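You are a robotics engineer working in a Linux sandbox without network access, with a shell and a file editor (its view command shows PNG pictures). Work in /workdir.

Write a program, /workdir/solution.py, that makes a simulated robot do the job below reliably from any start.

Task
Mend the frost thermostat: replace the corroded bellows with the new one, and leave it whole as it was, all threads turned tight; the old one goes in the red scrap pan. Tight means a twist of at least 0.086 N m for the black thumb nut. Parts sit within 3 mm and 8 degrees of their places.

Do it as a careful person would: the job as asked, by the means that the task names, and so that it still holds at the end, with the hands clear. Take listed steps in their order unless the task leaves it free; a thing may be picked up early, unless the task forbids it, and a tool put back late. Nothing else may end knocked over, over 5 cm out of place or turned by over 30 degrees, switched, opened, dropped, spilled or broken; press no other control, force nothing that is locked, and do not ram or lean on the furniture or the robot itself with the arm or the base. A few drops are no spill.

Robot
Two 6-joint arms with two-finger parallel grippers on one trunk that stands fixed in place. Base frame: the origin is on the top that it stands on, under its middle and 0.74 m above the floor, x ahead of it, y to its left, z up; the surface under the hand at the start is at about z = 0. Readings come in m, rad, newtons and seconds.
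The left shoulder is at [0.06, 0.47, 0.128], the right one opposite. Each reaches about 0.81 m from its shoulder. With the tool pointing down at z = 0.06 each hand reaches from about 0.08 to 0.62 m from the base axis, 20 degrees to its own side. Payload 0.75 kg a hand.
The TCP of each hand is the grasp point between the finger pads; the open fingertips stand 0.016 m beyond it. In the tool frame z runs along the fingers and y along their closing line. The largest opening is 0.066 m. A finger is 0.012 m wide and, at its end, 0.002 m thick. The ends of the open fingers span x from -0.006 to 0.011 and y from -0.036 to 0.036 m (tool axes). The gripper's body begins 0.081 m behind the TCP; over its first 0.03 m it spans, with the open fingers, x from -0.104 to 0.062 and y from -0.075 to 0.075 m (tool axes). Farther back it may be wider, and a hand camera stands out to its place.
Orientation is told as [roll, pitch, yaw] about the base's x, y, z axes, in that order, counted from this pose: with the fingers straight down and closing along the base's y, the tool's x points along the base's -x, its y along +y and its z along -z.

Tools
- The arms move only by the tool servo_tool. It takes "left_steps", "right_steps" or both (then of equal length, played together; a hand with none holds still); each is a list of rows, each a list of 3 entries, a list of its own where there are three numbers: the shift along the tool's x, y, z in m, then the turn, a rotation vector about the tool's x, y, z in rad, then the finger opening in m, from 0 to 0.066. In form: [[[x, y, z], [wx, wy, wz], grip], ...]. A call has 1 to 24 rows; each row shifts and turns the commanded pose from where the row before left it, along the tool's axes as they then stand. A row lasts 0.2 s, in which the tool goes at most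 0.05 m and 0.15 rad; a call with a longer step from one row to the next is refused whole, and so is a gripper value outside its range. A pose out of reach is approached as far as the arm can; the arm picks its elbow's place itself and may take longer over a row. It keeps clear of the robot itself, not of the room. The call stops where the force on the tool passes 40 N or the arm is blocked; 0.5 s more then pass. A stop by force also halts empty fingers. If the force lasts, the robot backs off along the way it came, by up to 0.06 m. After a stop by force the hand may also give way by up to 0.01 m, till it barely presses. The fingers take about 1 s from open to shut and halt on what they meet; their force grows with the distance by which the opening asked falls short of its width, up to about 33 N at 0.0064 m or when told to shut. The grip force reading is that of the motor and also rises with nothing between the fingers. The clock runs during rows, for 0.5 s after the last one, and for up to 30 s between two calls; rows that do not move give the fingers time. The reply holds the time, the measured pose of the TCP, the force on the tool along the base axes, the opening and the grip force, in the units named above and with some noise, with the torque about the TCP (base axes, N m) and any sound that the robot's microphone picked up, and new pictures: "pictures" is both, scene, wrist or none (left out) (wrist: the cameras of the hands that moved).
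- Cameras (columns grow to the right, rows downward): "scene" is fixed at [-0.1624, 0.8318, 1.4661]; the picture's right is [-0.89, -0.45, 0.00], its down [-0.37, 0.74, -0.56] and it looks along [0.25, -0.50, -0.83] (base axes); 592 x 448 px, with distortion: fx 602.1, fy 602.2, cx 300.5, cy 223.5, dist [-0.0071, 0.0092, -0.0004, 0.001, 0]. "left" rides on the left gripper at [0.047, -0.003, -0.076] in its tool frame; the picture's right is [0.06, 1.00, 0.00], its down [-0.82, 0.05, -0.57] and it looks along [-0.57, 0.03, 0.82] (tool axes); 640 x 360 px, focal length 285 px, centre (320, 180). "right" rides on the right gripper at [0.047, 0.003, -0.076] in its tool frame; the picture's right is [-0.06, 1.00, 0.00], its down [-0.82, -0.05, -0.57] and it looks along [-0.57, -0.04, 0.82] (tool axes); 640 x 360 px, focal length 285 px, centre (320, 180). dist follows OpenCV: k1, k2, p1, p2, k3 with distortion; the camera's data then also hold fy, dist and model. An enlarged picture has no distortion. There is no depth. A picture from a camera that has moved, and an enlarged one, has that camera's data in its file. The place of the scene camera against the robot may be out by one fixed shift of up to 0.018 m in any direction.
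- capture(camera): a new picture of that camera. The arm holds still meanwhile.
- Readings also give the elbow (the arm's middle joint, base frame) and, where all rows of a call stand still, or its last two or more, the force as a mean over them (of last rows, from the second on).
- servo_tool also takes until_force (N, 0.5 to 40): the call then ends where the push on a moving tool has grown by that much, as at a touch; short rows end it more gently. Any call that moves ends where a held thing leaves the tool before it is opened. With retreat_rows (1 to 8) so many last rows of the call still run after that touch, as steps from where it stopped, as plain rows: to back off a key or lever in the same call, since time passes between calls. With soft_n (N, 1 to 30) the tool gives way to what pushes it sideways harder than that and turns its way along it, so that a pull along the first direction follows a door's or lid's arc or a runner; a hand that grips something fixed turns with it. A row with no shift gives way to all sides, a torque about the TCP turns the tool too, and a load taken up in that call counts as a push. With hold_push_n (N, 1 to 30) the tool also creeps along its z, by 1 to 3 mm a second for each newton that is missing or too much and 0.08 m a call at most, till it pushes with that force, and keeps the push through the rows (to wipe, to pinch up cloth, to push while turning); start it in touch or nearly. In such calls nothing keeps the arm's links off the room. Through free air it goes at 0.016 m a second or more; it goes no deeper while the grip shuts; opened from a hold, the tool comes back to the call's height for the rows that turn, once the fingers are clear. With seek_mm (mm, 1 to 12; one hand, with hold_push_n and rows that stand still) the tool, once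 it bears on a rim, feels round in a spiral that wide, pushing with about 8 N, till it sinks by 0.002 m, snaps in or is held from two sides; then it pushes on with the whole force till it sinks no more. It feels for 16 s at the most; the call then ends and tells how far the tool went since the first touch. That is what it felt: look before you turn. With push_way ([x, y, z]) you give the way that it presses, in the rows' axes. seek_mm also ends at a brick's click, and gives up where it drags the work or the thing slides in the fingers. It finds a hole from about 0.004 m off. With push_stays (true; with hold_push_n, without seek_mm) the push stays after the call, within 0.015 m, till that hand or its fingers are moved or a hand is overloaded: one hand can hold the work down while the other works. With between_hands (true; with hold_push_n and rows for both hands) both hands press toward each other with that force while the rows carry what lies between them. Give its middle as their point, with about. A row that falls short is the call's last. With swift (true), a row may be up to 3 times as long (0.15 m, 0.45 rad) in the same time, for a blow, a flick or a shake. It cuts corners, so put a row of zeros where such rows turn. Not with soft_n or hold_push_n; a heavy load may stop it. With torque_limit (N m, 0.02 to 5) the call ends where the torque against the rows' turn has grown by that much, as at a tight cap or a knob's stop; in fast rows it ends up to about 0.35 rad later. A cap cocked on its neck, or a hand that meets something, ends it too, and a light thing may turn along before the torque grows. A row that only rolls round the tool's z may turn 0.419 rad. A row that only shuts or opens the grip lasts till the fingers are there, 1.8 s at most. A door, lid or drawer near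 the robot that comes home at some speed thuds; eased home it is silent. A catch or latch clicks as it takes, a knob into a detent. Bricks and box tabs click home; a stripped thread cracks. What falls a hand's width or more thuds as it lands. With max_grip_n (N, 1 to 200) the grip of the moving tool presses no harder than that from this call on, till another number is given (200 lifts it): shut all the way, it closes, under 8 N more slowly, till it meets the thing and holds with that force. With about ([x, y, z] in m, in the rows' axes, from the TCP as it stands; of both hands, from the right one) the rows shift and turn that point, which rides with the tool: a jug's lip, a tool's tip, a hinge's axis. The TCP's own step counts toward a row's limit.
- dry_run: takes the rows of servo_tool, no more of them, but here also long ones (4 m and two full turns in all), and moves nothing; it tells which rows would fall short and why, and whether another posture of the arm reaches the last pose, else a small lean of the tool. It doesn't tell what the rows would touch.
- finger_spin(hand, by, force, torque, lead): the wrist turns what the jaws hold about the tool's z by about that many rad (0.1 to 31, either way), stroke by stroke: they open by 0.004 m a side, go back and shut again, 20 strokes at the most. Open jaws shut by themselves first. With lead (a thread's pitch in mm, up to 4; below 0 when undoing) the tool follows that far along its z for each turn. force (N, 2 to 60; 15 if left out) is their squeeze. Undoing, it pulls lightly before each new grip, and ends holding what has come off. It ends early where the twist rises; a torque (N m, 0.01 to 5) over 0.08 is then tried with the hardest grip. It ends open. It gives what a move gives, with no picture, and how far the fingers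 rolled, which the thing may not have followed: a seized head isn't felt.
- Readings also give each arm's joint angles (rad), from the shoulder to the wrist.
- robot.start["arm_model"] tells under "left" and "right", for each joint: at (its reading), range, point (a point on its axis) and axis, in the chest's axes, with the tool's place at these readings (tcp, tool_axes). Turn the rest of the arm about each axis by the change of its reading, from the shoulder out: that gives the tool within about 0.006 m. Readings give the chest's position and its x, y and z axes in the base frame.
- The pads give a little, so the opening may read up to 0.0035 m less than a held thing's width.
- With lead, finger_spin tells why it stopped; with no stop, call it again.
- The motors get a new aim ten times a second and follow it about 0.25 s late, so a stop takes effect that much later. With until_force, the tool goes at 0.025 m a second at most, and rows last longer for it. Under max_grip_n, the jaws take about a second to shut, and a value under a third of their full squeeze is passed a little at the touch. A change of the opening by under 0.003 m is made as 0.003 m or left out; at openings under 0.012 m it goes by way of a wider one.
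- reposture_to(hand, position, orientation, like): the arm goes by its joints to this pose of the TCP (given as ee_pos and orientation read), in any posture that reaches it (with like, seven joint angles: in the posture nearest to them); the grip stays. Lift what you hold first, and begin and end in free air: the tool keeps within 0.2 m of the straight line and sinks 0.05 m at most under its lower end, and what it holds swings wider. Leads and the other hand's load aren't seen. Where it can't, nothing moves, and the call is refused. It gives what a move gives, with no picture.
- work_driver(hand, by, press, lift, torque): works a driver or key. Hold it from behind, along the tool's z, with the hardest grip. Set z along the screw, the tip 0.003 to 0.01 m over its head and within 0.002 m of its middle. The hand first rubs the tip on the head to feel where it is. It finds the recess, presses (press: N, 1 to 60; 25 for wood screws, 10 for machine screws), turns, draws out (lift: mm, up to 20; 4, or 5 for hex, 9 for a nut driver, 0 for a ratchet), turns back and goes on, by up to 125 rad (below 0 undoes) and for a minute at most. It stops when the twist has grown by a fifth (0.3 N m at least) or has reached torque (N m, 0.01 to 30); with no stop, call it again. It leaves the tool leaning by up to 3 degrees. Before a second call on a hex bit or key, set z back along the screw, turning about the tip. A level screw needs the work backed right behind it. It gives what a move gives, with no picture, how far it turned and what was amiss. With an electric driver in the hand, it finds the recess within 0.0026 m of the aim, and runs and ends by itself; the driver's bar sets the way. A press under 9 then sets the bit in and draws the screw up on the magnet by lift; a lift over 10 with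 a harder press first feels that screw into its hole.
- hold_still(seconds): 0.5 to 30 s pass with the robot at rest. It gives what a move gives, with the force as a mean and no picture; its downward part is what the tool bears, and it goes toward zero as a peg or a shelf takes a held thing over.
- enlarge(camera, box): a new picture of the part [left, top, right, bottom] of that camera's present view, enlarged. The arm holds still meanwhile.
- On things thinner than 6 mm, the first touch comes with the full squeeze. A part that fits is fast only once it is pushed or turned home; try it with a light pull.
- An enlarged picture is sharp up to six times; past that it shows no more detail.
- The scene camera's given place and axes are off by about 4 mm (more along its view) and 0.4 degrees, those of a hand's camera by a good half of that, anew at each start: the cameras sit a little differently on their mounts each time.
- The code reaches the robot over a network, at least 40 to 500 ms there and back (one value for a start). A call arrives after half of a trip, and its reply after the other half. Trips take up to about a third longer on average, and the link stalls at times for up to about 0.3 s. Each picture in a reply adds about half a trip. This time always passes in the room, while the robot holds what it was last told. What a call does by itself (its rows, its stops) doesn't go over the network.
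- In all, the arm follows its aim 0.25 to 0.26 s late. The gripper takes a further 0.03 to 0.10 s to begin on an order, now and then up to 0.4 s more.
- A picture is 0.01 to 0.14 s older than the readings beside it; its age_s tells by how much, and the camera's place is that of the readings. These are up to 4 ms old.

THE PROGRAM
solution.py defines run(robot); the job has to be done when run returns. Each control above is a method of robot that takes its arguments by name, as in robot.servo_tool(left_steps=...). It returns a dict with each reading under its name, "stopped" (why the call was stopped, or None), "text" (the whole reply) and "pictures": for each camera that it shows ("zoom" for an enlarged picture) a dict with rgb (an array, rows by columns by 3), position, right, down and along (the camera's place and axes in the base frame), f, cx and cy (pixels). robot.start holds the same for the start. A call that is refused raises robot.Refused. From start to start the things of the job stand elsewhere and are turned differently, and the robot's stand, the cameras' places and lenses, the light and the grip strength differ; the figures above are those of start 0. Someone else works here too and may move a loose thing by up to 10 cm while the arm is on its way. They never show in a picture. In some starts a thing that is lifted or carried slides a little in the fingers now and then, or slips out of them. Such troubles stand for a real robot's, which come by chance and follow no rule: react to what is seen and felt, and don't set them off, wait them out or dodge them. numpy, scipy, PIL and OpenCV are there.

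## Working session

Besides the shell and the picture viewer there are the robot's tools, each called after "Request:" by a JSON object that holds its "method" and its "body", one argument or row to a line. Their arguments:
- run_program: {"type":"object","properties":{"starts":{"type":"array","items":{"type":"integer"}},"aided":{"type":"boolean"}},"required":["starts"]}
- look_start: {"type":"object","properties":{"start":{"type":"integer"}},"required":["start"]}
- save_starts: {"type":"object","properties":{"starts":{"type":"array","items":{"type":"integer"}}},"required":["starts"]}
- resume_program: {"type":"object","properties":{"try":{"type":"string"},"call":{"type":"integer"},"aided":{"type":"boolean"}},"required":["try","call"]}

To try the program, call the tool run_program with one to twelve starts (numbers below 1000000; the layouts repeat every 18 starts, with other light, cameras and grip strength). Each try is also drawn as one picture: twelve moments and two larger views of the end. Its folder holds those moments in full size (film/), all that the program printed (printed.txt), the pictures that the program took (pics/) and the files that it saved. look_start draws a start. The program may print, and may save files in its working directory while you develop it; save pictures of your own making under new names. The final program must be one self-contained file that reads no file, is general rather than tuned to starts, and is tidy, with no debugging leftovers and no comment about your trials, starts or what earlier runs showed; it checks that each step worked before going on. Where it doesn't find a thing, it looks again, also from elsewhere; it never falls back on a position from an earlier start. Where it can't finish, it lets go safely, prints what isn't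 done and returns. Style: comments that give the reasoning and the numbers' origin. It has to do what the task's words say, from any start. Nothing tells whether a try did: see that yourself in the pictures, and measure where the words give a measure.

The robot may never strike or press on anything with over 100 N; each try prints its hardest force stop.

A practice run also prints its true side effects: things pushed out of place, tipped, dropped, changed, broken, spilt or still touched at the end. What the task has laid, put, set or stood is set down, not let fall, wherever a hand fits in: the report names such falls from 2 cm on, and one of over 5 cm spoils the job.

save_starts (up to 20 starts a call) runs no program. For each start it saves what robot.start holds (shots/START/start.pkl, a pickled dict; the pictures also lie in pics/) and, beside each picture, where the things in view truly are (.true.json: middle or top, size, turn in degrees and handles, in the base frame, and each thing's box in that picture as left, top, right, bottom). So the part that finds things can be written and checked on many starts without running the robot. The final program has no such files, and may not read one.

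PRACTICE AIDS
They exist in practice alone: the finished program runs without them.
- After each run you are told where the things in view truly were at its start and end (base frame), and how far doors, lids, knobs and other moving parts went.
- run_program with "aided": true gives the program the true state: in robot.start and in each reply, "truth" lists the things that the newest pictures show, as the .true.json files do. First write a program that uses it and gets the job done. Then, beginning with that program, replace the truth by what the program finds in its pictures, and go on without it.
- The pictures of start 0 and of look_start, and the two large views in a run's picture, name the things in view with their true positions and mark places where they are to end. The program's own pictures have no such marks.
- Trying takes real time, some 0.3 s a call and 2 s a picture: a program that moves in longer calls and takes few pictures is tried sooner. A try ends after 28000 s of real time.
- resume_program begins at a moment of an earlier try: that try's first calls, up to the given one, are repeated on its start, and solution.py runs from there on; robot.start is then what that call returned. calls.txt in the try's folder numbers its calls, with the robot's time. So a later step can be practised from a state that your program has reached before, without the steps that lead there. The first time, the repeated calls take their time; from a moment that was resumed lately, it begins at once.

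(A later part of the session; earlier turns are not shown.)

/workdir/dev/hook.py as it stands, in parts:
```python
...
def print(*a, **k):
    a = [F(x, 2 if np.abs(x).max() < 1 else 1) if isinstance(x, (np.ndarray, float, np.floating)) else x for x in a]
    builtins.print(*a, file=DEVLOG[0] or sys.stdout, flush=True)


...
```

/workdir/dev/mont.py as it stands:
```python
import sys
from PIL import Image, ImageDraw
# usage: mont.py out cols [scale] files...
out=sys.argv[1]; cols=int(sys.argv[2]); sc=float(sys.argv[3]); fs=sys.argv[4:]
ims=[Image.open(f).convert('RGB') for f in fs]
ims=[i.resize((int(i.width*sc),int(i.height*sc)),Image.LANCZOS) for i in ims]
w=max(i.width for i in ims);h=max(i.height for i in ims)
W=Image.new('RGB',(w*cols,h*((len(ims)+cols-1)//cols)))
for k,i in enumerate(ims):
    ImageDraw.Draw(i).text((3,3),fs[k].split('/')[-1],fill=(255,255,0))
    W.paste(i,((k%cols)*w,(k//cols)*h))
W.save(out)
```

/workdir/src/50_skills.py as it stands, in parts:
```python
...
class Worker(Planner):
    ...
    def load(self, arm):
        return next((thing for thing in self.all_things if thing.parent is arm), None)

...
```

```bash
cd /workdir; cat src/50_skills.py
```

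```text
# ---------------------------------------------------------------- looking, taking and putting

LEAN = 40 * DEG          # a hand that leans further than this when it puts something down comes too near the table


class Worker(Planner):
    def __init__(self, robot, things):
        super().__init__(robot, things)
        self.lost, self.tries = [], 0

    def load(self, arm):
        return next((thing for thing in self.all_things if thing.parent is arm), None)

    def stand(self, thing, doubt, height=0.0):
        """Take a thing to stand upright under where it was last known."""
        self.put(thing, None, flat(*thing.T[:2, 3], yaw_of(thing.T), height), STANDING + doubt)

    def miss(self, thing):
        """Note that a thing has to be searched for. Returns the trouble to raise."""
        self.lost += [thing] * (thing not in self.lost)
        return Trouble("the %s is not where it was" % thing.name)

    def check_hold(self, arm):
        thing = self.load(arm)
        if thing and arm.width < arm.hold.width - 4 * MM:
            self.stand(thing, spread(20, 0, 0, 20))
            raise self.miss(thing)

    def travel(self, arm, angles, opening=None):
        if angles is None:
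            raise Trouble("the %s arm cannot reach that far" % arm.name)
        opening = arm.opening if opening is None else opening
        if self.gaps(arm, [arm.q], opening).min() > 0:       # or else the fingers would strike something, and must wait
            arm.opening = opening
        for again in range(3):
            if arm.astray:
                arm.resync()
            arm.stride(*self.route(arm, angles), speed=0.12 if self.load(arm) else 0.2, dwell=2)
            self.check_hold(arm)
            # Friction and weight do not explain this much lag or ease.
            arm.astray |= np.abs(arm.q - angles).max() > 3 * DEG or not again and np.abs(arm.ease - SAG).max() > 1.45 * DEG
            if not arm.astray:
                arm.opening = opening
                return
        raise Trouble("the %s arm is held up on its way" % arm.name)

    def retire(self, arm):
        if arm.opening > 0 and np.abs(arm.q - arm.rest).max() > 4 * DEG:
            self.travel(arm, arm.rest)

    def rise(self, arm, mm, speed=0.03):
        start = arm.T
        arm.stride(*[arm.angles_for(raised(start, part)) for part in np.linspace(0, mm, 2 + int(abs(mm) / 25))[1:]], speed=speed, dwell=2)
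        self.check_hold(arm)

    # ---- looking

    def play_of(self, thing):
        A = adjoint(inv(thing.local) @ PADS)
        return A @ PLAY @ A.T

    def look(self, arm, thing):
        """Look at a thing with all that it is part of, and at what the hand holds."""
        picture, root, load = self.picture(arm.camera), thing.root, self.load(arm)
        for other in self.things:
            if other.parent is None and other.loose:
                self.loosen(other, level(other.T, spread(0.3, 0, 0, 0.3)))
        if load:
            self.loosen(load, 0.2 * self.play_of(load))
            self.confirm(picture, load, 40 * self.play_of(load), 0.5)
        if root is not self.landmark:
            self.observe(picture, self.family(self.landmark), 0.65)
        if root is not arm and not self.confirm(picture, root, level(root.T, spread(6, 0, 0, 5))):
            raise self.miss(root)
        return picture

    def confirm(self, picture, thing, slack, need=0.6):
        """Does the picture fit with the thing being where it was thought to be, or within slack of that?"""
        if self.observe(picture, self.family(thing), unseen=0.8):
            return True
        self.loosen(thing, slack)
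        # A jolt may have cocked the loose parts on it.
        return (self.observe(picture, self.family(thing), need, unseen=0.8)
                or thing is self.landmark and self.observe(picture, [thing], 0.75))

    def bring_camera(self, point, distance):
        """Move the empty hand that can do so best to where it sees a point. Returns that arm, if there is one."""
        views = [(cost, arm, T) for arm in self.arms if arm.opening > 0 for cost, T in self.viewpoints(arm, point, distance)[:2]]
        for _, arm, T in sorted(views, key=lambda view: view[0]):
            with suppress(Trouble):
                self.retire(arm.other)
                self.travel(arm, arm.reach(T), OPEN)
                return arm
        return None

    def search(self, thing, centre, radii, fallen=False):
        """Look for a thing from where the cameras are and then from other places, in ever wider circles."""
        def cameras(radius):
            yield min((arm.camera for arm in self.arms), key=lambda camera: norm(camera.T[:2, 3] - centre))
            for ring in (0, 0.6 * radius):
                for bearing in np.arange(0, 2 * np.pi, np.pi / 3) if ring else (0,):
                    arm = self.bring_camera(np.r_[centre + ring * np.array([np.cos(bearing), np.sin(bearing)]), 0], 0.26)
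                    if arm:
                        yield arm.camera
                yield self.scene
        return any(self.locate(thing, [self.picture(camera)], centre, radius, fallen, enlarge=True)
                   for radius in radii for camera in cameras(radius))

    def find_again(self, thing):
        """What was moved by someone else lies within 10 cm; what has fallen may have rolled further."""
        return self.search(thing, thing.T[:2, 3], (0.14, 0.3), fallen=True)

    def review(self):
        """See whether each loose thing is still where it was."""
        for thing in self.things:
            arm = thing.parent is None and thing.loose and thing.margin < 5 * MM and self.bring_camera(thing.T[:3, 3], 0.24)
            if arm and not self.confirm(self.picture(arm.camera), thing, level(thing.T, spread(6, 0, 0, 5))):
                self.miss(thing)

    # ---- taking

    def hover(self, arm, thing, G, grip):
        """Bring the open hand over the place where it will hold a thing."""
        self.retire(arm.other)
        for _ in range(4):
            self.travel(arm, arm.reach(raised(thing.T @ G, grip.rise)), grip.opening)
            self.look(arm, thing)
            off = gap(arm.T, raised(thing.T @ G, grip.rise))
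            print("   hover", off[:3] / MM, off[3:] / DEG, arm.ease / DEG)  # DEV
            if norm(off[:3]) < 6 * MM and norm(off[3:]) < 3 * DEG:
                return

    def reach_round(self, arm, thing, G, grip):
        self.hover(arm, thing, G, grip)
        arm.settle(raised(thing.T @ G, grip.rise), 1.2, 2)
        arm.stride(*[arm.angles_for(raised(thing.T @ G, mm)) for mm in (grip.rise / 2, 2)], speed=0.04)
        arm.settle(thing.T @ G, 0.8, 3, free=False)

    def shut_on(self, arm, thing, grip):
        arm.hold = grip
        arm.grip(0, max_grip_n=grip.force)
        self.loosen(thing.root, spread(0.7, 0, 0, 1))
        print("   shut", thing.name, "%.4f" % arm.width)  # DEV
        if abs(arm.width - grip.width) > 3 * MM:
            trouble = self.miss(thing.root)
            raise self.miss(thing) if thing.is_round and arm.width < 8 * MM else trouble     # a small part may have fallen off

    def leave(self, arm):
        """Stop pressing, open the hand, and draw it up and off unless the other one is in the way."""
        arm.push([0, 0, -2])
        arm.opening = arm.hold.opening
        if arm.hold.centre:      # a finger may lie under the part, and would tip it over again
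            arm.stride(arm.angles_for(arm.T @ shift(z=-20)), speed=0.03)
        if self.gaps(arm, [arm.angles_for(raised(arm.T, arm.hold.rise))], arm.opening)[1] > -8 * MM:
            self.rise(arm, arm.hold.rise, 0.06)
        else:
            arm.push([0, 0, 0])

    def take(self, arm, thing):
        """From now on the thing rides with the hand; the fingers have centred it and set it square between them."""
        held = inv(arm.T) @ thing.T
        closing = held[1, :3]
        square = closing * [1, 1, 0] / norm(closing[:2]) if thing.is_round and not arm.hold.centre else np.round(closing)
        held[:3, :3], held[1, 3] = held[:3, :3] @ rot(np.cross(square, closing)), -square[2] * arm.hold.centre
        self.put(thing, arm, held, RIGID)
        self.lost = [other for other in self.lost if other is not thing]
        self.loosen(thing, 2 * self.play_of(thing))

    def choose_hold(self, thing, grip, goals=()):
        """The arm and the hand's pose that suit a thing best where it is, and one of the goals too if that can be."""
        ways = self.holds(thing, grip)
        best = (np.inf, *ways[0][1:]) if ways else (np.inf, None, None)
        for cost, arm, G in ways if goals else ():
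            if cost < best[0] - 0.3:
                best = min(best, (cost + self.best_goal(arm, grip, G, goals)[0], arm, G), key=lambda way: way[0])
        return best[1:]

    def grasp(self, thing, goals=()):
        for grip in () if thing in self.lost else thing.grips + [grip.narrow for grip in thing.grips]:
            arm, G = self.choose_hold(thing, grip, goals)
            if arm:
                self.reach_round(arm, thing, G, grip)
                self.shut_on(arm, thing, grip)
                return arm
        self.miss(thing)
        raise Hidden("no hand can get at the %s" % thing.name)

    def pick(self, thing, goals=()):
        arm = self.grasp(thing, goals)
        height = thing.clear if thing.T[2, 3] > 8 * MM else 15
        self.take(arm, thing)
        self.rise(arm, height)

    def fetch(self, thing, goals):
        """Get a thing into a hand that can take it to one of the goals. Returns that arm and that goal."""
        for _ in range(4):
            if thing.parent not in self.arms:
                self.pick(thing, goals)
            arm = thing.parent
            cost, goal = self.best_goal(arm, arm.hold, inv(thing.local), goals)
            if cost < np.inf:
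                return arm, goal
            self.park(arm, goal[:2, 3])      # for the other hand, or for another hold
        raise Trouble("no hand can take the %s to its place" % thing.name)

    # ---- putting down

    def set_down(self, arm, goal, floor=0.0):
        """Stand the held thing on the table or in a tray. The hand aims a little too low; the soft joints give."""
        thing = self.load(arm)
        G = inv(thing.local)
        self.travel(arm, arm.reach(raised(goal @ G, 18)))
        self.look(arm, thing)
        goal = goal @ flat(0, 0, yaw_of(G @ thing.local) * thing.is_round)       # if that has turned in the hand, the hand need not
        arm.stride(*[arm.angles_for(raised(goal @ inv(thing.local), mm)) for mm in (6, -5)], speed=0.025, free=False)
        self.check_hold(arm)
        print("     lower ->", (inv(goal) @ thing.T)[:3, 3] / MM, rotvec((inv(goal) @ thing.T)[:3, :3]) / DEG, "F", arm.force)  # DEV
        if (thing.T - goal)[2, 3] > 6 * MM and self.tries < 2:
            self.rise(arm, 15)
            raise Trouble("something is in the way of the %s" % thing.name)
        self.stand(thing, spread(2, 1, 0, 2), floor)
        self.leave(arm)
        if tilt_of(goal) < 5 * DEG:
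            self.look(arm, thing)
        elif not self.find_again(thing):
            raise self.miss(thing)

    def turns(self, thing, goal, step=30):
        return [goal @ flat(0, 0, turn * DEG) for turn in range(0, 360, step if thing.is_round else 360)]

    def parking(self, arm, thing, near):
        """A free spot close by where this hand can put the thing down.

        What was picked up lying is put down as upright as the hand allows, and then rights itself. If it leans too
        far for that, it would tumble back: it is laid on its side instead, to be taken anew.
        """
        G = inv(thing.local)
        pointing = -G[:3, 2]
        axis, tilt = np.cross(pointing, [0, 0, 1]), np.arccos(np.clip(pointing[2], -1, 1))
        lean = tilt - LEAN if tilt - LEAN < 70 * DEG else max(tilt - LEAN, tilt_of(thing.rests[1]))
        rest = thing.resting(rot(axis / norm(axis) * lean)) if lean > 9 * DEG else np.eye(4)
        tips = apply(rest @ G, np.vstack([finger(side, arm.hold.opening) for side in (-1, 1)]))
        rest = raised(rest, max(1 - tips[:, 2].min() / MM, 0))
        for room in (30 * MM, 12 * MM):
            best = (np.inf, None)
            for spot in self.free_spots(thing, near, room):
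                distance = norm(spot[:2, 3] - near) / 0.04
                if distance > best[0] - 0.3 - 3 * bool(arm.hold.centre):
                    break
                if norm(arm.kin.to_wrist(raised(spot @ rest @ G, arm.hold.rise))) < STRETCH + 0.15 * thing.is_round * np.sin(min(tilt, LEAN)):
                    cost, goal = self.best_goal(arm, arm.hold, G, [T @ rest for T in self.turns(thing, spot, 90)])
                    best = min(best, (cost + distance, goal), key=lambda way: way[0])
            if best[0] < np.inf:
                return best[1]
        raise Trouble("there is no room to put down the %s" % thing.name)

    def park(self, arm, near):
        self.set_down(arm, self.parking(arm, self.load(arm), near))

    # ---- when something goes wrong

    def attempt(self, step):
        """Do a step. Each one goes on from whatever state it finds, so after trouble it is simply begun again."""
        troubles = []
        while len(troubles) < 8 and sum(isinstance(trouble, Hidden) for trouble in troubles) < 2:
            self.tries = len(troubles)
            try:
                if troubles:
                    self.recover()
                return step()
            except (Trouble, self.robot.Refused, ValueError) as trouble:
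                print("   TROUBLE", trouble if isinstance(trouble, Trouble) else traceback.format_exc())  # DEV
                troubles.append(trouble if isinstance(trouble, Trouble) else Trouble(trouble))
        raise troubles[-1]

    def let_go(self):
        """Find out what the hands still hold, and open those that carry nothing."""
        reply = self.robot.hold_still(seconds=1.5)      # for fingers to shut and for what fell to come to rest
        for arm in self.arms:
            arm.read(reply)
            with suppress(Trouble):
                self.check_hold(arm)
        for arm in sorted(self.arms, key=lambda arm: -arm.T[2, 3]):
            if arm.opening == 0 and not self.load(arm):
                self.leave(arm)
                if arm.other.opening == 0 and not self.load(arm.other):
                    self.retire(arm)

    def recover(self):
        self.let_go()
        if self.tries > 1 and not self.lost:
            self.review()
        self.lost = [thing for thing in self.lost if not self.find_again(thing)]

    def stand_down(self):
        """Put down whatever is held and take the hands out of the way."""
        if any(arm.opening == 0 for arm in self.arms):
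            self.let_go()
        for arm in self.arms:
            if self.load(arm):
                self.park(arm, arm.T[:2, 3])
        for arm in sorted(self.arms, key=lambda arm: -arm.T[2, 3]):
            self.retire(arm)
```

```bash
cd /workdir; sleep 240; cat /tmp/kall.txt | cut -c1-260; cat dev/hook.py; cat dev/r1.py; ls runs | tail -5
```

```text
# ================================================================ DEV HOOKS
import pickle, time, sys, traceback
np.set_printoptions(precision=2, suppress=True, linewidth=200)
import builtins
DEVLOG = [None]


def print(*a, **k):
    a = [F(x, 2 if np.abs(x).max() < 1 else 1) if isinstance(x, (np.ndarray, float, np.floating)) else x for x in a]
    builtins.print(*a, file=DEVLOG[0] or sys.stdout, flush=True)


def F(v, n=1):
    return ",".join("%.*f" % (n, x) for x in np.ravel(v))


TRUE_NAMES = {"thermostat": "thermostat wall plate", "cover": "vented cover", "knob": "temperature knob", "bridge": "switch bridge"}


class Spy:
    def __init__(self, robot):
        self.robot, self.start, self.Refused, self.n, self.truth, self.t = robot, robot.start, robot.Refused, 0, [], 0

    def __getattr__(self, name):
        def call(**kw):
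            r = getattr(self.robot, name)(**kw)
            self.n += 1; self.reply = r
            self.t = r.get("t", self.t)
            if r.get("truth"): self.truth = r["truth"]
            if r.get("pictures"): self.last = r
            if r.get("stopped") or "heard" in r["text"] or "as far as" in r["text"] or name in ("reposture_to", "finger_spin") or "seek_mm" in kw:
                print("   [%d]" % self.n, name, r.get("stopped"), "|", " | ".join(l for l in r["text"].split("\n") if not l.startswith(("left", "right", "chest", "t:")))[:400])
            return r
        return call


def state_of(job):
    for arm in job.arms: arm.hold_of = next((i + 100 * k for i, t in enumerate(job.all_things) for k, g in enumerate(list(t.grips) + [g.narrow for g in t.grips]) if g is arm.hold), -1) if arm.hold else None
    ix = lambda n: None if n is None else job.nodes.index(n)
    return dict(P=job.P.copy(), nodes=[{k: getattr(n, k) for k in ("aim", "ease", "ease_doubt", "offset", "opening", "told_opening", "seen_at", "q", "width", "hold_of", "astray")} if n in job.arms
                                       else (ix(n.parent), n.local) for n in job.nodes], turns=[job.turns_up[n] for n in job.nuts],
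                more=dict(origin=job.origin, bench=job.bench, dial=dict(job.dial.__dict__), snapped=[ix(n) for n in job.snapped], lost=[ix(n) for n in job.lost]))


def restore(job, d):
    job.P = d["P"].copy(); job.turns_up = dict(zip(job.nuts, d.get("turns", (0, 0))))
    for n, s in zip(job.nodes, d["nodes"]):
        if n in job.arms:
            n.__dict__.update(s); i = s.get("hold_of"); n.told_opening = s.get("told_opening", n.opening)
            n.hold = None if i is None else SPINDLE_GRIP if i < 0 else (lambda gs: gs + [g.narrow for g in gs])(job.all_things[i % 100].grips)[i // 100]
        else: n.parent, n.local = None if s[0] is None else job.nodes[s[0]], s[1]
    m = d.get("more")
    if m:
        job.origin, job.bench = m["origin"], m["bench"]; job.dial.__dict__.update(m["dial"])
        job.snapped, job.lost = [job.nodes[i] for i in m["snapped"]], [job.nodes[i] for i in m["lost"]]
    else: job.origin = job.bench = job.plate.local


def mark(job, name):
    print("MARK", name, "call", job.robot.n, "t", job.robot.t)
    pickle.dump(dict(state_of(job), call=job.robot.n), open("state_%s.pkl" % name, "wb"))


def true_of(job, thing):
    name = TRUE_NAMES.get(thing.name, thing.name)
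    c = [t for t in job.robot.truth if "centre" in t and (t["name"].endswith(name) or name == "thumb nut" and "nut" in t["name"])]
    return min(c, key=lambda t: norm(np.array(t["centre"][:2]) - thing.T[:2, 3])) if c else None


def tl(job):
    print("   truth", [(t["name"].split()[-1], [round(c * 1000) for c in t["centre"]], t["yaw"], t.get("tilt")) for t in job.robot.truth if t["name"] not in ("leaflet", "scrap pan", "red scrap pan", "spares tray")])


_picture, _observe, _COUNT = World.picture, World.observe, [0]


def picture_(self, camera, zoom_on=None):
    p = _picture(self, camera, zoom_on)
    _COUNT[0] += 1
    p.number = _COUNT[0]
    p.canvas = cv2.resize(p.rgb, None, fx=1.5, fy=1.5, interpolation=cv2.INTER_CUBIC)[..., ::-1].copy()
    cv2.drawContours(p.canvas, cv2.findContours(cv2.resize(p.hidden, None, fx=1.5, fy=1.5), cv2.RETR_LIST, cv2.CHAIN_APPROX_SIMPLE)[0], -1, (255, 128, 0), 1)
    p.path = "v_%03d_%s.jpg" % (p.number, camera.name)
    cv2.imwrite(p.path, p.canvas)
    data = dict(list(self.robot.last["pictures"].values())[0]); data["rgb"] = cv2.imencode(".png", data["rgb"])[1]
    with open("log.pkl", "ab") as f:
        pickle.dump(dict(number=p.number, call=self.robot.n, camera=camera.name, data=data, state=state_of(self), truth=self.robot.truth, zoom=zoom_on is not None), f)
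    return p


def observe_(self, picture, group, need=0.6, unseen=0.3):
    before = inv(picture.camera.T) @ group[0].T
    picture.last = None
    result = _observe(self, picture, group, need, unseen); shares = [self.share]
    if need < 1 and picture.last is not None:
        thing, ok = group[0], shares[-1] >= need
        t = true_of(self, thing)
        d = inv(before) @ inv(picture.camera.T) @ thing.T
        e = "" if t is None else "e %s %.0f" % (F((thing.T[:3, 3] - np.r_[t["centre"][:2], t["foot_top_z"][0]]) * 1000, 0), wrap(yaw_of(thing.T) - t["yaw"] * DEG) / DEG)
        arm = picture.camera.parent
        if ok or need < 0.61:
            print("  p%d c%d %s %s%s %.2f n=%d d=%s %.1f %s" % (picture.number, self.robot.n, picture.camera.name[0], thing.name.split()[-1][:6], "" if ok else " FAIL", shares[-1], len(picture.last[1]),
                  F(d[:3, 3] * 1000), norm(rotvec(d[:3, :3])) / DEG, e))
            at = np.vstack([f[1] for f in picture.last[0]])
            for a, w in zip(at, picture.last[2]):
                cv2.circle(picture.canvas, tuple(int(v) for v in ((a + .5) * 1.5 - .5) * 16), 12, (0, 0, 255) if not ok else (255, 0, 255) if w > .45 else (0, 200, 255), -1, cv2.LINE_AA, 4)
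            cv2.imwrite(picture.path, picture.canvas)
    return result


World.picture, World.observe = picture_, observe_


def begin(robot, resume=None):
    spy = Spy(robot)
    if resume is None:
        return Job(spy)
    run_dir, name = resume
    d = pickle.load(open("/workdir/runs/%s/state_%s.pkl" % (run_dir, name), "rb"))
    spy.start = pickle.load(open("/workdir/runs/%s/start.pkl" % run_dir, "rb"))
    job = Job(spy)
    restore(job, d)
    spy.n = d["call"]
    r = spy.hold_still(seconds=0.5)
    for arm in job.arms: arm.read(r)
    return job


_run = run


def whole(robot):
    """The real run(), with marks."""
    t0, jobs, attempt, steps = time.time(), [], Job.attempt, Job.steps
    pickle.dump(robot.start, open("start.pkl", "wb"))

    def steps_(self):
        out = []
        for i, (what, step) in enumerate(steps(self)):
            f = lambda step=step: step()
            f.tag = i, what
            out.append((what, f))
        return out

    def attempt_(self, step):
        jobs[:] = [self]
        i, what = getattr(step, "tag", (17, "stand down"))
        mark(self, str(i)); print("STEP", i, what, "real %.0f" % (time.time() - t0))
        return attempt(self, step)
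    Job.steps, Job.attempt = steps_, attempt_
    try:
        _run(Spy(robot))
        extra(jobs[0])
    except Exception:
        print(traceback.format_exc()); builtins.print("EXC", traceback.format_exc().strip().split("\n")[-1])
    print("END calls", jobs[0].robot.n, "pictures", _COUNT[0], "real %.0f" % (time.time() - t0))
    text = open("dev.txt").read()
    builtins.print("troubles", text.count("TROUBLE"), [l for l in text.split("\n") if l.startswith(("The ", "Stopped"))])


def run(robot):
    DEVLOG[0] = open("dev.txt", "w")
    if (RESUME, FIRST, LAST) == (None, 0, 99):
        return whole(robot)
    job = begin(robot, RESUME)
    pickle.dump(job.robot.start, open("start.pkl", "wb"))
    t0 = time.time()
    steps = job.steps()
    try:
        for i, (what, step) in enumerate(steps):
            if FIRST <= i < LAST:
                mark(job, str(i)); print("STEP", i, what, "real %.0f" % (time.time() - t0))
                job.attempt(step)
        mark(job, str(min(LAST, len(steps))))
        if LAST >= len(steps): job.attempt(job.stand_down)
        extra(job)
    except Exception:
        print(traceback.format_exc()); builtins.print("EXC", traceback.format_exc().strip().split("\n")[-1])
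    print("END calls", job.robot.n, "pictures", _COUNT[0], "real %.0f" % (time.time() - t0))


RESUME, FIRST, LAST = None, 0, 99


def extra(job):
    pass
def extra(job):
    job.robot.capture(camera="scene"); tl(job)
074_start414
075_start414
076_start414
077_start409
077_start410
```

```bash
cd /workdir; sleep 100; cat /tmp/kall.txt | cut -c1-260; cat dev/s4.py; for s in 409 410; do echo == $s; sed -n '/MARK flipped/,$p' runs/077_start$s/dev.txt | grep -v "^  p\|hover\|come_down" | cut -c1-200 | head -90; done
```

```text
0 25s kR(8) x38 t30/24|c7.6|PkL87|bL(8) x-14 t30/45|c8.4|PcL150|c1.8|nL321|PtL75|c1.8|nR321|PtR75|PbR150|FcR t0|FnL t0|FbR t0|FtL t0|c1.5|nL321|FtR t0|c1.5|nR321|FcR t0|FkL t0
1 19s kL(7) x-26 t30/24|c6.8|PkR81|bL(7) x-14 t30/45|c6.9|PcL95|c1.8|nR321|PtR75|c1.8|nR321|PtR67|PbR114|FcR t0|FnR t12|FbR t0|FtR t0|c1.5|nR321|FtR t0|c1.5|nR321|FcR t0|FkR t0
2 42s kR(11) x36 t45/46|inf|inf|kR(12) x48 t45/24|kR(7) x38 t30/24|kR(7) x38 t30/24|kR(7) x38 t30/24|kR(11) x36 t45/46|inf|kR(11) x36 t45/46|SLIDE True|kR(7) x38 t30/24|c7.5|PkL87|bR(9) x38 t30/45|c8.7|PcR87|c1.8|nL321|PtL75|c2.0|nL321|PtL67|PbL128|FcR t24|FnL
3 23s kR(7) x38 t30/24|c7.0|PkL90|bR(8) x38 t30/45|c7.7|PcR91|c1.8|nL321|PtL75|c1.9|nR321|PtR54|PbR101|FcR t0|FnL t0|FbR t0|FtL t0|c1.5|nL321|FtR t0|c1.6|nR321|FcL t15|FkR t12
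4 23s kR(7) x38 t30/24|c7.1|PkL91|bR(7) x26 t30/45|c7.0|PcR181|c1.8|nL321|PtL67|c1.8|nL321|PtL67|PbL142|FcL t12|FnL t0|FbL t0|FtL t0|c1.5|nL321|FtL t0|c1.5|nL321|FcL t0|FkL t0
5 24s kL(7) x-26 t30/24|c6.5|PkR90|bL(7) x-14 t30/45|c6.8|PcL91|c1.9|nL321|PtL81|c1.8|nR321|PtR60|PbR127|FcR t0|FnL t0|FbR t0|FtL t0|c1.7|nL321|FtR t0|c1.5|nR321|FcR t15|FkR t12
6 28s kL(7) x38 t30/24|c6.5|PkR87|bR(7) x-14 t30/45|c7.1|PcR129|c1.8|nR321|PtR75|c1.8|nL321|PtL54|PbL106|FcL t0|FnR t12|FbL t0|FtR t0|c1.5|nR321|FtL t0|c1.5|nL321|FcL t0|FkR t0
7 22s kR(7) x38 t30/24|c6.5|PkL87|bL(7) x-14 t30/45|c6.7|PcL166|c1.8|nR321|PtR91|c1.8|nR321|PtR54|PbR120|FcR t0|FnR t0|FbR t0|FtR t0|c1.5|nR321|FtR t0|c1.5|nR321|FcR t15|FkR t12
8 50s kL(6) x-26 t30/24|kL(6) x-26 t30/24|kL(6) x-26 t30/24|kL(6) x-26 t30/24|kL(6) x-26 t30/24|kL(6) x-26 t30/24|kL(6) x-26 t30/24|kL(6) x-26 t30/24|kL(6) x-26 t30/24|kL(6) x-26 t30/24|SLIDE True|kL(6) x-26 t30/24|c6.0|PkR87|bL(7) x-14 t30/45|c6.9|PcL91|c1.9|
9 24s kL(8) x38 t30/24|c7.8|PkR87|bL(9) x26 t30/45|c9.2|PcL121|c1.8|nR321|PtR75|c1.8|nL321|PtL76|PbL142|FcL t0|FnR t12|FbR t0|FtR t0|c1.5|nR321|FtR t0|c1.5|nR321|FcL t0|FkR t0
10 51s inf|kR(8) x38 t30/24|kR(9) x38 t30/24|inf|inf|inf|kR(8) x38 t30/24|inf|SLIDE True|kR(8) x38 t30/24|c8.2|PkL124|bR(10) x38 t30/45|c9.6|PcR124|c1.8|nL321|PtL81|c1.8|nR321|PtR75|PbR195|FcR t0|FnL t12|FbR t0|FtL t0|c1.5|nL321|FtL t0|c1.5|nL321|FcR t0|FkL t0
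11 21s kL(7) x-26 t30/24|c6.6|PkR85|bL(7) x-14 t30/45|c7.3|PcL87|c1.8|nR321|PtR67|c1.8|nR321|PtR54|PbR138|FcR t0|FnL t12|FbR t0|FtR t0|c1.5|nR321|FtR t0|c1.5|nR321|FcR t0|FkR t0
12 27s kL(6) x-26 t30/24|c6.5|PkR108|bL(7) x-14 t30/45|c7.1|PcL129|c1.8|nL321|PtL76|c1.8|nR321|PtR67|PbL151|FcR t0|FnL t12|FbL t0|FtL t0|c1.5|nL321|FtR t0|c1.5|nR321|FcL t15|FkR t0
13 22s kR(7) x38 t30/24|c7.4|PkL90|bR(8) x38 t30/45|c8.0|PcR135|c1.8|nR321|PtR67|c1.8|nR321|PtR64|PbR117|FcR t12|FnL t12|FbR t0|FtR t0|c1.5|nR321|FtR t0|c1.5|nR321|FcR t0|FkR t0
14 22s kL(6) x-26 t30/24|c6.1|PkR87|bL(7) x-14 t30/45|c7.0|PcL87|c1.8|nL321|PtL75|c1.8|nL321|PtL54|PbL120|FcR t12|FnL t12|FbL t12|FtL t0|c1.5|nL321|FtL t0|c1.5|nL321|FcL t0|FkL t0
15 30s kL(6) x-26 t30/24|c5.9|PkR87|bL(7) x-26 t30/30|c6.7|PcL96|c1.8|nR321|PtR75|c1.8|nR321|PtR54|PbR128|FcR t0|FnL t0|FbR t0|FtR t0|c1.5|nR321|FtR t0|c1.5|nR321|FcR t0|FkR t0
16 22s kL(7) x-26 t30/24|c7.1|PkR91|bL(7) x-14 t30/45|c6.9|PcL120|c1.8|nR321|PtR75|c1.8|nR321|PtR60|PbR96|FcR t0|FnL t24|FbR t0|FtR t0|c1.5|nR321|FtR t0|c1.5|nR321|FcR t15|FkR t0
17 34s kR(6) x-26 t30/24|c5.9|PkL114|bR(7) x-26 t30/30|c7.1|PcR109|c1.8|nR321|PtR75|c2.6|nL217|PtL67|PbR142|FcL t0|FnR t12|FbL t0|FtR t0|c1.5|nR321|FtR t0|c2.3|nR208|FcR t0|FkL t0
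RESUME, FIRST, LAST = None, 0, 5
def extra(job):
    nut = job.nuts[0]
    _set = Job.set_down
    def set_down(self, arm, goal, floor=0.0):
        thing = self.load(arm); _set(self, arm, goal, floor)
        t = true_of(self, thing)
        print("   SET", tilt_of(goal) / DEG, "->", t, "est", tilt_of(thing.T) / DEG)
    Job.set_down = set_down
    for i in range(5):
        nut.local = nut.local @ pose(rot([np.pi, 0, 0]), (0, 0, 0.0099))
        job.attempt(lambda: job.fetch(nut, job.turns(nut, job.plate.T @ nut.home)))
        job.lay_aside(nut)
        t = true_of(job, nut); print("FLIP", i, t)
        if t["tilt"] > 150: break
    arm = job.bring_camera(nut.T[:3, 3], 0.13); job.picture(arm.camera, apply(nut.T, nut.skin))
    mark(job, "flipped")
    job.screw_on(nut)
    print("FLIP end", true_of(job, nut))
== 409
MARK flipped call 356 t 704.5
   shut thumb nut 0.0139
   insert -0.4,-0.4,2.8 -0.21,0.23,-0.13 F 1.6,2.7,5.0
   stroke 5.52 3.6,4.7,14.1 -0.24,0.26,0.06 0.2,-0.2,14.7 0.0141 strayed -2.8,0.9 0.99
   shut thumb nut 0.0139
   stroke 4.64 -0.8,0.8,9.3 0.19,0.05,0.06 0.5,-0.6,17.9 0.0139 strayed -5.0,0.7 0.52
   shut thumb nut 0.0139
   stroke 3.77 0.3,0.9,7.1 0.04,0.00,0.08 -0.3,-0.4,17.6 0.0139 strayed -6.2,0.5 0.14
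   shut thumb nut 0.0139
   stroke 2.89 -1.6,-1.7,7.4 0.10,-0.01,0.01 0.1,-0.4,16.9 0.0139 strayed -6.5,0.3 0.19
   shut thumb nut 0.0139
   stroke 2.02 -2.9,-2.8,7.3 0.33,-0.09,0.00 -0.2,-0.4,18.0 0.0139 strayed -7.5,0.6 0.06
   shut thumb nut 0.0139
   stroke 1.15 -0.3,-0.2,7.7 0.01,0.14,0.01 -0.7,-0.5,17.2 0.0139 strayed -7.8,0.6 -0.06
   shut thumb nut 0.0139
   stroke 0.35 -1.5,-0.6,6.3 0.31,-0.03,0.03 -0.5,-0.2,18.3 0.0139 strayed -7.5,-0.7 -0.98
   shut thumb nut 0.0139
   stroke 0.25 0.8,2.4,17.0 -0.14,0.16,0.07 -1.0,-0.3,20.3 0.0139 strayed -5.9,-0.1 -0.44
   stroke 0.15 1.4,0.5,16.2 -0.19,0.01,0.15 -0.7,-0.1,18.3 0.0139 strayed -5.7,0.2 -0.39
   stroke 0.04 3.5,4.9,18.6 -0.18,0.16,0.09 -0.8,-0.1,17.9 0.0139 strayed -5.4,0.2 0.13
   stroke -0.06 2.5,5.6,21.3 -0.29,0.15,0.03 -1.0,-0.0,18.0 0.0139 strayed -5.1,0.6 -0.65
   stroke -0.17 -1.3,-3.7,15.5 0.28,-0.13,0.07 -0.4,-0.2,17.7 0.0139 strayed -4.6,0.7 0.56
   stroke -0.28 -0.3,-4.4,12.4 0.42,-0.13,0.06 -0.2,-0.1,16.3 0.0139 strayed -5.3,0.6 0.00
   stroke -0.38 -1.1,-2.1,14.3 0.17,-0.10,0.07 -0.9,0.0,16.3 0.0139 strayed -5.4,0.3 -0.45
   shut thumb nut 0.0139
   stroke -0.49 1.2,-0.8,16.0 0.27,0.02,0.05 -0.8,-0.2,19.4 0.0139 strayed -5.4,0.6 -0.25
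   [479] servo_tool stopped in row 18 (right hand): the force on the tool passed its limit at 40 N (the readings are from after the stop); the commanded pose is now the measured one | stops so far: 1,
   stroke -0.58 -2.2,-3.0,-0.8 0.30,-0.21,0.03 -2.0,0.4,16.6 0.0139 strayed -5.4,1.0 1.9
   stroke -0.68 3.2,7.2,13.6 -0.30,0.08,0.13 -1.9,-0.2,16.4 0.0139 strayed -6.5,2.2 -0.02
   lift 0.38 0.96 17.3
Traceback (most recent call last):
  File "solution.py", line 2326, in run
    extra(job)
    ~~~~~^^^^^
  File "solution.py", line 2409, in extra
    job.screw_on(nut)
    ~~~~~~~~~~~~^^^^^
  File "solution.py", line 1984, in screw_on
    raise Trouble("the %s does not get tight" % nut.name)
<run_path>.Trouble: the thumb nut does not get tight

END calls 488 pictures 116 real 1978
== 410
MARK flipped call 311 t 659.6
   shut thumb nut 0.0139
   insert 1.6,-1.1,8.0 -0.02,-0.79,-0.10 F 0.6,-4.0,17.8
   insert 0.0,-0.2,1.7 0.03,-0.30,0.03 F 2.9,-0.8,5.6
   stroke 5.73 0.6,-0.2,9.4 -0.07,-0.19,0.08 -1.6,-0.6,15.4 0.0139 strayed 2.3,4.7 0.67
   shut thumb nut 0.0139
   stroke 4.86 -2.6,3.3,9.3 -0.08,-0.09,0.07 0.2,-0.9,17.6 0.0139 strayed 1.0,6.2 1.0
   shut thumb nut 0.0139
   stroke 3.98 -3.0,7.1,5.3 -0.34,-0.17,0.08 -0.4,-1.0,17.8 0.0139 strayed -0.7,7.2 0.59
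   shut thumb nut 0.0139
   stroke 3.10 3.6,-3.8,10.6 0.26,0.17,0.13 -0.3,-0.5,19.4 0.0139 strayed -2.1,6.6 -0.15
   shut thumb nut 0.0139
   stroke 2.23 -1.0,2.9,9.6 0.07,-0.11,0.02 -0.8,-0.7,18.0 0.0139 strayed -2.2,5.7 -0.60
   shut thumb nut 0.0139
   stroke 1.35 -2.7,3.4,7.8 -0.25,-0.32,0.01 -0.8,-0.5,18.4 0.0139 strayed -1.4,4.9 0.07
   shut thumb nut 0.0139
   stroke 0.48 2.4,-3.1,11.9 0.28,0.01,0.08 -0.4,-0.8,17.1 0.0139 strayed -2.1,4.6 -0.12
   shut thumb nut 0.0139
   stroke 0.35 -1.3,3.4,11.1 -0.04,0.03,0.10 -0.6,-0.3,19.0 0.0139 strayed -1.2,5.3 0.33
   stroke 0.24 -3.6,6.8,15.3 -0.31,-0.19,0.06 -0.7,-0.7,18.3 0.0139 strayed -1.3,5.4 -0.59
   stroke 0.14 -1.5,1.6,17.3 -0.08,-0.09,0.11 -1.0,-0.8,16.6 0.0139 strayed -0.5,4.3 -0.16
   stroke 0.03 4.2,-3.2,20.5 0.30,0.15,0.19 -1.1,-0.3,16.6 0.0139 strayed -0.4,4.4 -0.04
   stroke -0.07 2.8,-3.0,18.2 0.19,0.04,0.19 -1.3,-0.2,16.4 0.0139 strayed -0.5,4.4 -0.31
   [422] servo_tool stopped in row 4 (left hand): the torque grew by the amount asked; the commanded pose is now the measured one | stopped in row 4 (left hand): the torque grew by the amount asked; t
   stroke -0.08 -2.9,2.3,-0.7 -0.17,-0.09,0.00 -1.1,-0.1,16.2 0.0139 strayed -0.9,4.3 -0.34
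   [425] servo_tool stopped in row 10 (left hand): the torque grew by the amount asked; the commanded pose is now the measured one | stopped in row 10 (left hand): the torque grew by the amount asked;
   stroke -0.11 -2.8,3.5,-0.3 -0.22,-0.15,-0.04 -1.1,-0.3,16.1 0.0139 strayed -1.1,4.3 0.08
FLIP end {'name': 'black thumb nut', 'centre': [0.302, 0.105, 0.046], 'size': [0.016, 0.016, 0.01], 'yaw': -137.0, 'tilt': 180, 'foot_top_z': [0.041, 0.051]}
END calls 429 pictures 102 real 1805
```

```bash
cd /workdir; ls runs/077_start410 | grep -v "^v_\|^state" ; ls runs/077_start410/pics | tail -3; for s in 409 410; do grep -n "FLIP\|SET\|MARK flipped" runs/077_start$s/dev.txt | cut -c1-220; grep -B6 "MARK flipped" runs/077_start$s/dev.txt | cut -c1-150; done; python3 - <<'E'
import pickle
for s in (409,410):
    f=open(f'runs/077_start{s}/log.pkl','rb')
    while True:
        try: d=pickle.load(f)
        except EOFError: break
        n=[(round(t['centre'][2]*1000,1),t.get('tilt'),t['yaw']) for t in d['truth'] if 'nut' in t['name']]
        if d['zoom'] or d['call']>(350 if s==409 else 305): print(s,d['number'],d['call'],d['zoom'],n)
E
```

```text
calls.txt
dev.txt
film
film.png
log.pkl
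pics
printed.txt
solution.py
start.pkl
477_left.png
480_left.json
480_left.png
142:   SET 116.1 -> {'name': 'black thumb nut', 'centre': [0.198, -0.156, 0.007], 'size': [0.016, 0.016, 0.01], 'yaw': 90.0, 'tilt': 90, 'foot_top_z': [-0.003, 0.018]} est 90.0
154:   SET 12.1 -> {'name': 'black thumb nut', 'centre': [0.171, -0.036, 0.005], 'size': [0.016, 0.016, 0.01], 'yaw': -89.0, 'tilt': 0, 'foot_top_z': [0.0, 0.01]} est 0.00
164:   SET 0.00 -> {'name': 'black thumb nut', 'centre': [0.171, -0.037, 0.005], 'size': [0.016, 0.016, 0.01], 'yaw': -89.0, 'tilt': 0, 'foot_top_z': [0.0, 0.01]} est 0.00
165:FLIP 0 {'name': 'black thumb nut', 'centre': [0.171, -0.037, 0.005], 'size': [0.016, 0.016, 0.01], 'yaw': -89.0, 'tilt': 0, 'foot_top_z': [0.0, 0.01]}
177:   SET 116.0 -> {'name': 'black thumb nut', 'centre': [0.173, -0.031, 0.007], 'size': [0.016, 0.016, 0.01], 'yaw': 45.0, 'tilt': 90, 'foot_top_z': [-0.003, 0.018]} est 90.0
189:   SET 12.1 -> {'name': 'black thumb nut', 'centre': [0.201, -0.156, 0.005], 'size': [0.016, 0.016, 0.01], 'yaw': -24.0, 'tilt': 0, 'foot_top_z': [0.0, 0.01]} est 0.03
199:   SET 0.00 -> {'name': 'black thumb nut', 'centre': [0.199, -0.171, 0.005], 'size': [0.016, 0.016, 0.01], 'yaw': -24.0, 'tilt': 0, 'foot_top_z': [0.0, 0.01]} est 0.00
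200:FLIP 1 {'name': 'black thumb nut', 'centre': [0.199, -0.171, 0.005], 'size': [0.016, 0.016, 0.01], 'yaw': -24.0, 'tilt': 0, 'foot_top_z': [0.0, 0.01]}
211:   SET 116.0 -> {'name': 'black thumb nut', 'centre': [0.169, -0.034, 0.007], 'size': [0.016, 0.016, 0.01], 'yaw': -136.0, 'tilt': 90, 'foot_top_z': [-0.003, 0.018]} est 90.0
222:   SET 25.3 -> {'name': 'black thumb nut', 'centre': [0.2, -0.155, 0.005], 'size': [0.016, 0.016, 0.01], 'yaw': -116.0, 'tilt': 180, 'foot_top_z': [0.0, 0.01]} est 0.04
232:   SET 0.00 -> {'name': 'black thumb nut', 'centre': [0.199, -0.171, 0.005], 'size': [0.016, 0.016, 0.01], 'yaw': -116.0, 'tilt': 180, 'foot_top_z': [0.0, 0.01]} est 0.00
233:FLIP 2 {'name': 'black thumb nut', 'centre': [0.199, -0.171, 0.005], 'size': [0.016, 0.016, 0.01], 'yaw': -116.0, 'tilt': 180, 'foot_top_z': [0.0, 0.01]}
234:MARK flipped call 356 t 704.5
  p83 c350 r thermo 0.71 n=31 d=0.1,0.0,-0.1 0.0 e 3,-0,0 1
     lower -> 0.11,0.45,0.37 0.18,-0.23,0.06 F 0.7,1.5,22.9
  p84 c354 r thermo 0.84 n=104 d=-0.3,0.1,0.2 0.0 e 3,-0,0 1
  p84 c354 r nut 0.95 n=36 d=-0.2,-0.7,0.1 0.0 e 4,0,0 113
   SET 0.00 -> {'name': 'black thumb nut', 'centre': [0.199, -0.171, 0.005], 'size': [0.016, 0.016, 0.01], 'yaw': -116.0, 'tilt': 180, 'foot_top_z': [
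FLIP 2 {'name': 'black thumb nut', 'centre': [0.199, -0.171, 0.005], 'size': [0.016, 0.016, 0.01], 'yaw': -116.0, 'tilt': 180, 'foot_top_z': [0.0, 0.0
MARK flipped call 356 t 704.5
131:   SET 116.2 -> {'name': 'black thumb nut', 'centre': [0.306, 0.181, 0.007], 'size': [0.016, 0.016, 0.01], 'yaw': 104.0, 'tilt': 90, 'foot_top_z': [-0.003, 0.018]} est 0.05
151:   SET 12.0 -> {'name': 'black thumb nut', 'centre': [0.3, 0.182, 0.005], 'size': [0.016, 0.016, 0.01], 'yaw': 3.0, 'tilt': 0, 'foot_top_z': [0.0, 0.01]} est 0.04
161:   SET 0.00 -> {'name': 'black thumb nut', 'centre': [0.299, 0.181, 0.005], 'size': [0.016, 0.016, 0.01], 'yaw': 3.0, 'tilt': 0, 'foot_top_z': [0.0, 0.01]} est 0.00
162:FLIP 0 {'name': 'black thumb nut', 'centre': [0.299, 0.181, 0.005], 'size': [0.016, 0.016, 0.01], 'yaw': 3.0, 'tilt': 0, 'foot_top_z': [0.0, 0.01]}
174:   SET 116.1 -> {'name': 'black thumb nut', 'centre': [0.303, 0.182, 0.007], 'size': [0.016, 0.016, 0.01], 'yaw': -65.0, 'tilt': 90, 'foot_top_z': [-0.003, 0.018]} est 0.05
194:   SET 25.1 -> {'name': 'black thumb nut', 'centre': [0.299, 0.181, 0.008], 'size': [0.016, 0.016, 0.01], 'yaw': -12.0, 'tilt': 156, 'foot_top_z': [-0.001, 0.017]} est 0.01
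201:   SET 0.00 -> {'name': 'black thumb nut', 'centre': [0.301, 0.183, 0.005], 'size': [0.016, 0.016, 0.01], 'yaw': -13.0, 'tilt': 180, 'foot_top_z': [0.0, 0.01]} est 0.00
202:FLIP 1 {'name': 'black thumb nut', 'centre': [0.301, 0.183, 0.005], 'size': [0.016, 0.016, 0.01], 'yaw': -13.0, 'tilt': 180, 'foot_top_z': [0.0, 0.01]}
203:MARK flipped call 311 t 659.6
267:FLIP end {'name': 'black thumb nut', 'centre': [0.302, 0.105, 0.046], 'size': [0.016, 0.016, 0.01], 'yaw': -137.0, 'tilt': 180, 'foot_top_z': [0.041, 0.051]}
   shut thumb nut 0.0144
  p72 c305 l nut 0.88 n=25 d=-0.1,0.1,-0.2 0.1 e 2,-1,-0 11
     lower -> 0.44,-0.16,-0.18 -0.01,-0.16,-0.39 F -0.9,0.2,19.4
  p73 c309 l nut 0.95 n=37 d=0.4,0.1,-0.0 0.0 e 3,-1,-0 13
   SET 0.00 -> {'name': 'black thumb nut', 'centre': [0.301, 0.183, 0.005], 'size': [0.016, 0.016, 0.01], 'yaw': -13.0, 'tilt': 180, 'foot_top_z': [0.
FLIP 1 {'name': 'black thumb nut', 'centre': [0.301, 0.183, 0.005], 'size': [0.016, 0.016, 0.01], 'yaw': -13.0, 'tilt': 180, 'foot_top_z': [0.0, 0.01]
MARK flipped call 311 t 659.6
409 14 30 True []
409 55 228 True [(7.0, 90, 90.0), (46.0, 0, -75.0)]
409 59 246 True [(5.0, 0, -89.0)]
409 66 275 True [(7.0, 90, 45.0), (46.0, 0, -75.0)]
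409 70 292 True [(5.0, 0, -24.0), (46.0, 0, -75.0)]
409 77 323 True [(7.0, 90, -136.0), (46.0, 0, -75.0)]
409 81 340 True [(5.0, 180, -116.0)]
409 84 354 False [(5.0, 180, -116.0)]
409 85 356 True [(5.0, 180, -116.0)]
409 86 358 False [(5.0, 180, -116.0)]
409 87 365 False [(20.0, 180, -116.0)]
409 88 367 False [(59.0, 180, -105.0)]
409 89 372 False [(62.0, 179, -104.0)]
409 90 378 False [(48.0, 179, -105.0)]
409 91 381 False [(46.0, 180, 66.0), (46.0, 0, -74.0)]
409 92 385 False [(46.0, 180, 66.0)]
409 93 391 False [(46.0, 180, 112.0)]
409 94 395 False [(46.0, 180, 111.0)]
409 95 399 False [(46.0, 180, 158.0)]
409 96 403 False [(46.0, 180, 158.0)]
409 97 409 False [(46.0, 180, -158.0)]
409 98 413 False [(46.0, 180, -158.0)]
409 99 419 False [(46.0, 180, -113.0)]
409 100 423 False [(46.0, 180, -113.0)]
409 101 428 False [(46.0, 180, -67.0)]
409 102 432 False [(46.0, 180, -67.0)]
409 103 439 False [(46.0, 180, 7.0), (46.0, 0, -74.0)]
409 104 443 False [(46.0, 180, 6.0), (46.0, 0, -74.0)]
409 105 447 False [(46.0, 180, -35.0), (46.0, 0, -74.0)]
409 106 450 False [(46.0, 180, -71.0)]
409 107 453 False [(46.0, 180, -109.0)]
409 108 456 False [(46.0, 180, -147.0), (46.0, 0, -74.0)]
409 109 459 False [(46.0, 180, 174.0), (46.0, 0, -74.0)]
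409 110 462 False [(46.0, 180, 136.0), (46.0, 0, -75.0)]
409 111 465 False [(46.0, 179, 98.0), (46.0, 0, -75.0)]
409 112 469 False [(46.0, 180, 98.0), (46.0, 0, -75.0)]
409 113 477 False [(46.0, 180, 59.0), (46.0, 0, -75.0)]
409 114 480 False [(47.0, 177, 22.0)]
409 115 483 False [(47.0, 177, -16.0)]
409 116 488 False [(65.0, 176, -16.0)]
410 12 29 True []
410 49 221 True [(7.0, 90, 104.0), (46.0, 0, -111.0)]
410 52 227 True [(7.0, 90, 104.0)]
410 56 242 True [(5.0, 0, 3.0)]
410 63 268 True [(7.0, 90, -65.0)]
410 66 279 True [(7.0, 90, -87.0), (46.0, 0, -111.0)]
410 70 296 True [(8.0, 156, -12.0)]
410 73 309 False [(5.0, 180, -13.0)]
410 74 311 True [(5.0, 180, -13.0)]
410 75 313 False [(5.0, 180, -13.0)]
410 76 320 False [(22.0, 180, -24.0)]
410 77 322 False [(59.0, 180, -84.0), (46.0, 0, -111.0)]
410 78 324 False [(61.0, 179, -84.0), (46.0, 0, -111.0)]
410 79 328 False [(53.0, 168, -82.0), (46.0, 0, -111.0)]
410 80 332 False [(48.0, 167, -82.0), (46.0, 0, -111.0)]
410 81 335 False [(46.0, 180, 167.0), (46.0, 0, -111.0)]
410 82 339 False [(46.0, 180, 167.0)]
410 83 347 False [(46.0, 180, -146.0), (46.0, 0, -110.0)]
410 84 351 False [(46.0, 180, -146.0)]
410 85 357 False [(46.0, 180, -101.0), (46.0, 0, -109.0)]
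410 86 361 False [(46.0, 180, -101.0)]
410 87 367 False [(46.0, 180, -56.0), (46.0, 0, -109.0)]
410 88 371 False [(46.0, 180, -57.0)]
410 89 377 False [(46.0, 180, -11.0), (46.0, 0, -110.0)]
410 90 381 False [(46.0, 180, -11.0)]
410 91 386 False [(46.0, 180, 34.0), (46.0, 0, -110.0)]
410 92 390 False [(46.0, 180, 33.0)]
410 93 396 False [(46.0, 180, 77.0), (46.0, 0, -110.0)]
410 94 400 False [(46.0, 180, 76.0)]
410 95 408 False [(46.0, 180, 33.0)]
410 96 411 False [(46.0, 180, -5.0), (46.0, 0, -110.0)]
410 97 414 False [(46.0, 180, -43.0), (46.0, 0, -110.0)]
410 98 417 False [(46.0, 180, -81.0)]
410 99 420 False [(46.0, 179, -119.0), (46.0, 0, -111.0)]
410 100 423 False [(46.0, 179, -121.0), (46.0, 0, -111.0)]
410 101 426 False [(46.0, 179, -134.0), (46.0, 0, -111.0)]
410 102 429 False [(46.0, 180, -137.0), (46.0, 0, -113.0)]
```

```bash
cd /workdir; python3 dev/mont.py /tmp/m.png 2 0.8 runs/077_start409/v_059* runs/077_start409/v_085* runs/077_start410/v_056* runs/077_start410/v_074* runs/077_start409/v_081* runs/077_start409/v_070*
```

```text
(no output)
```

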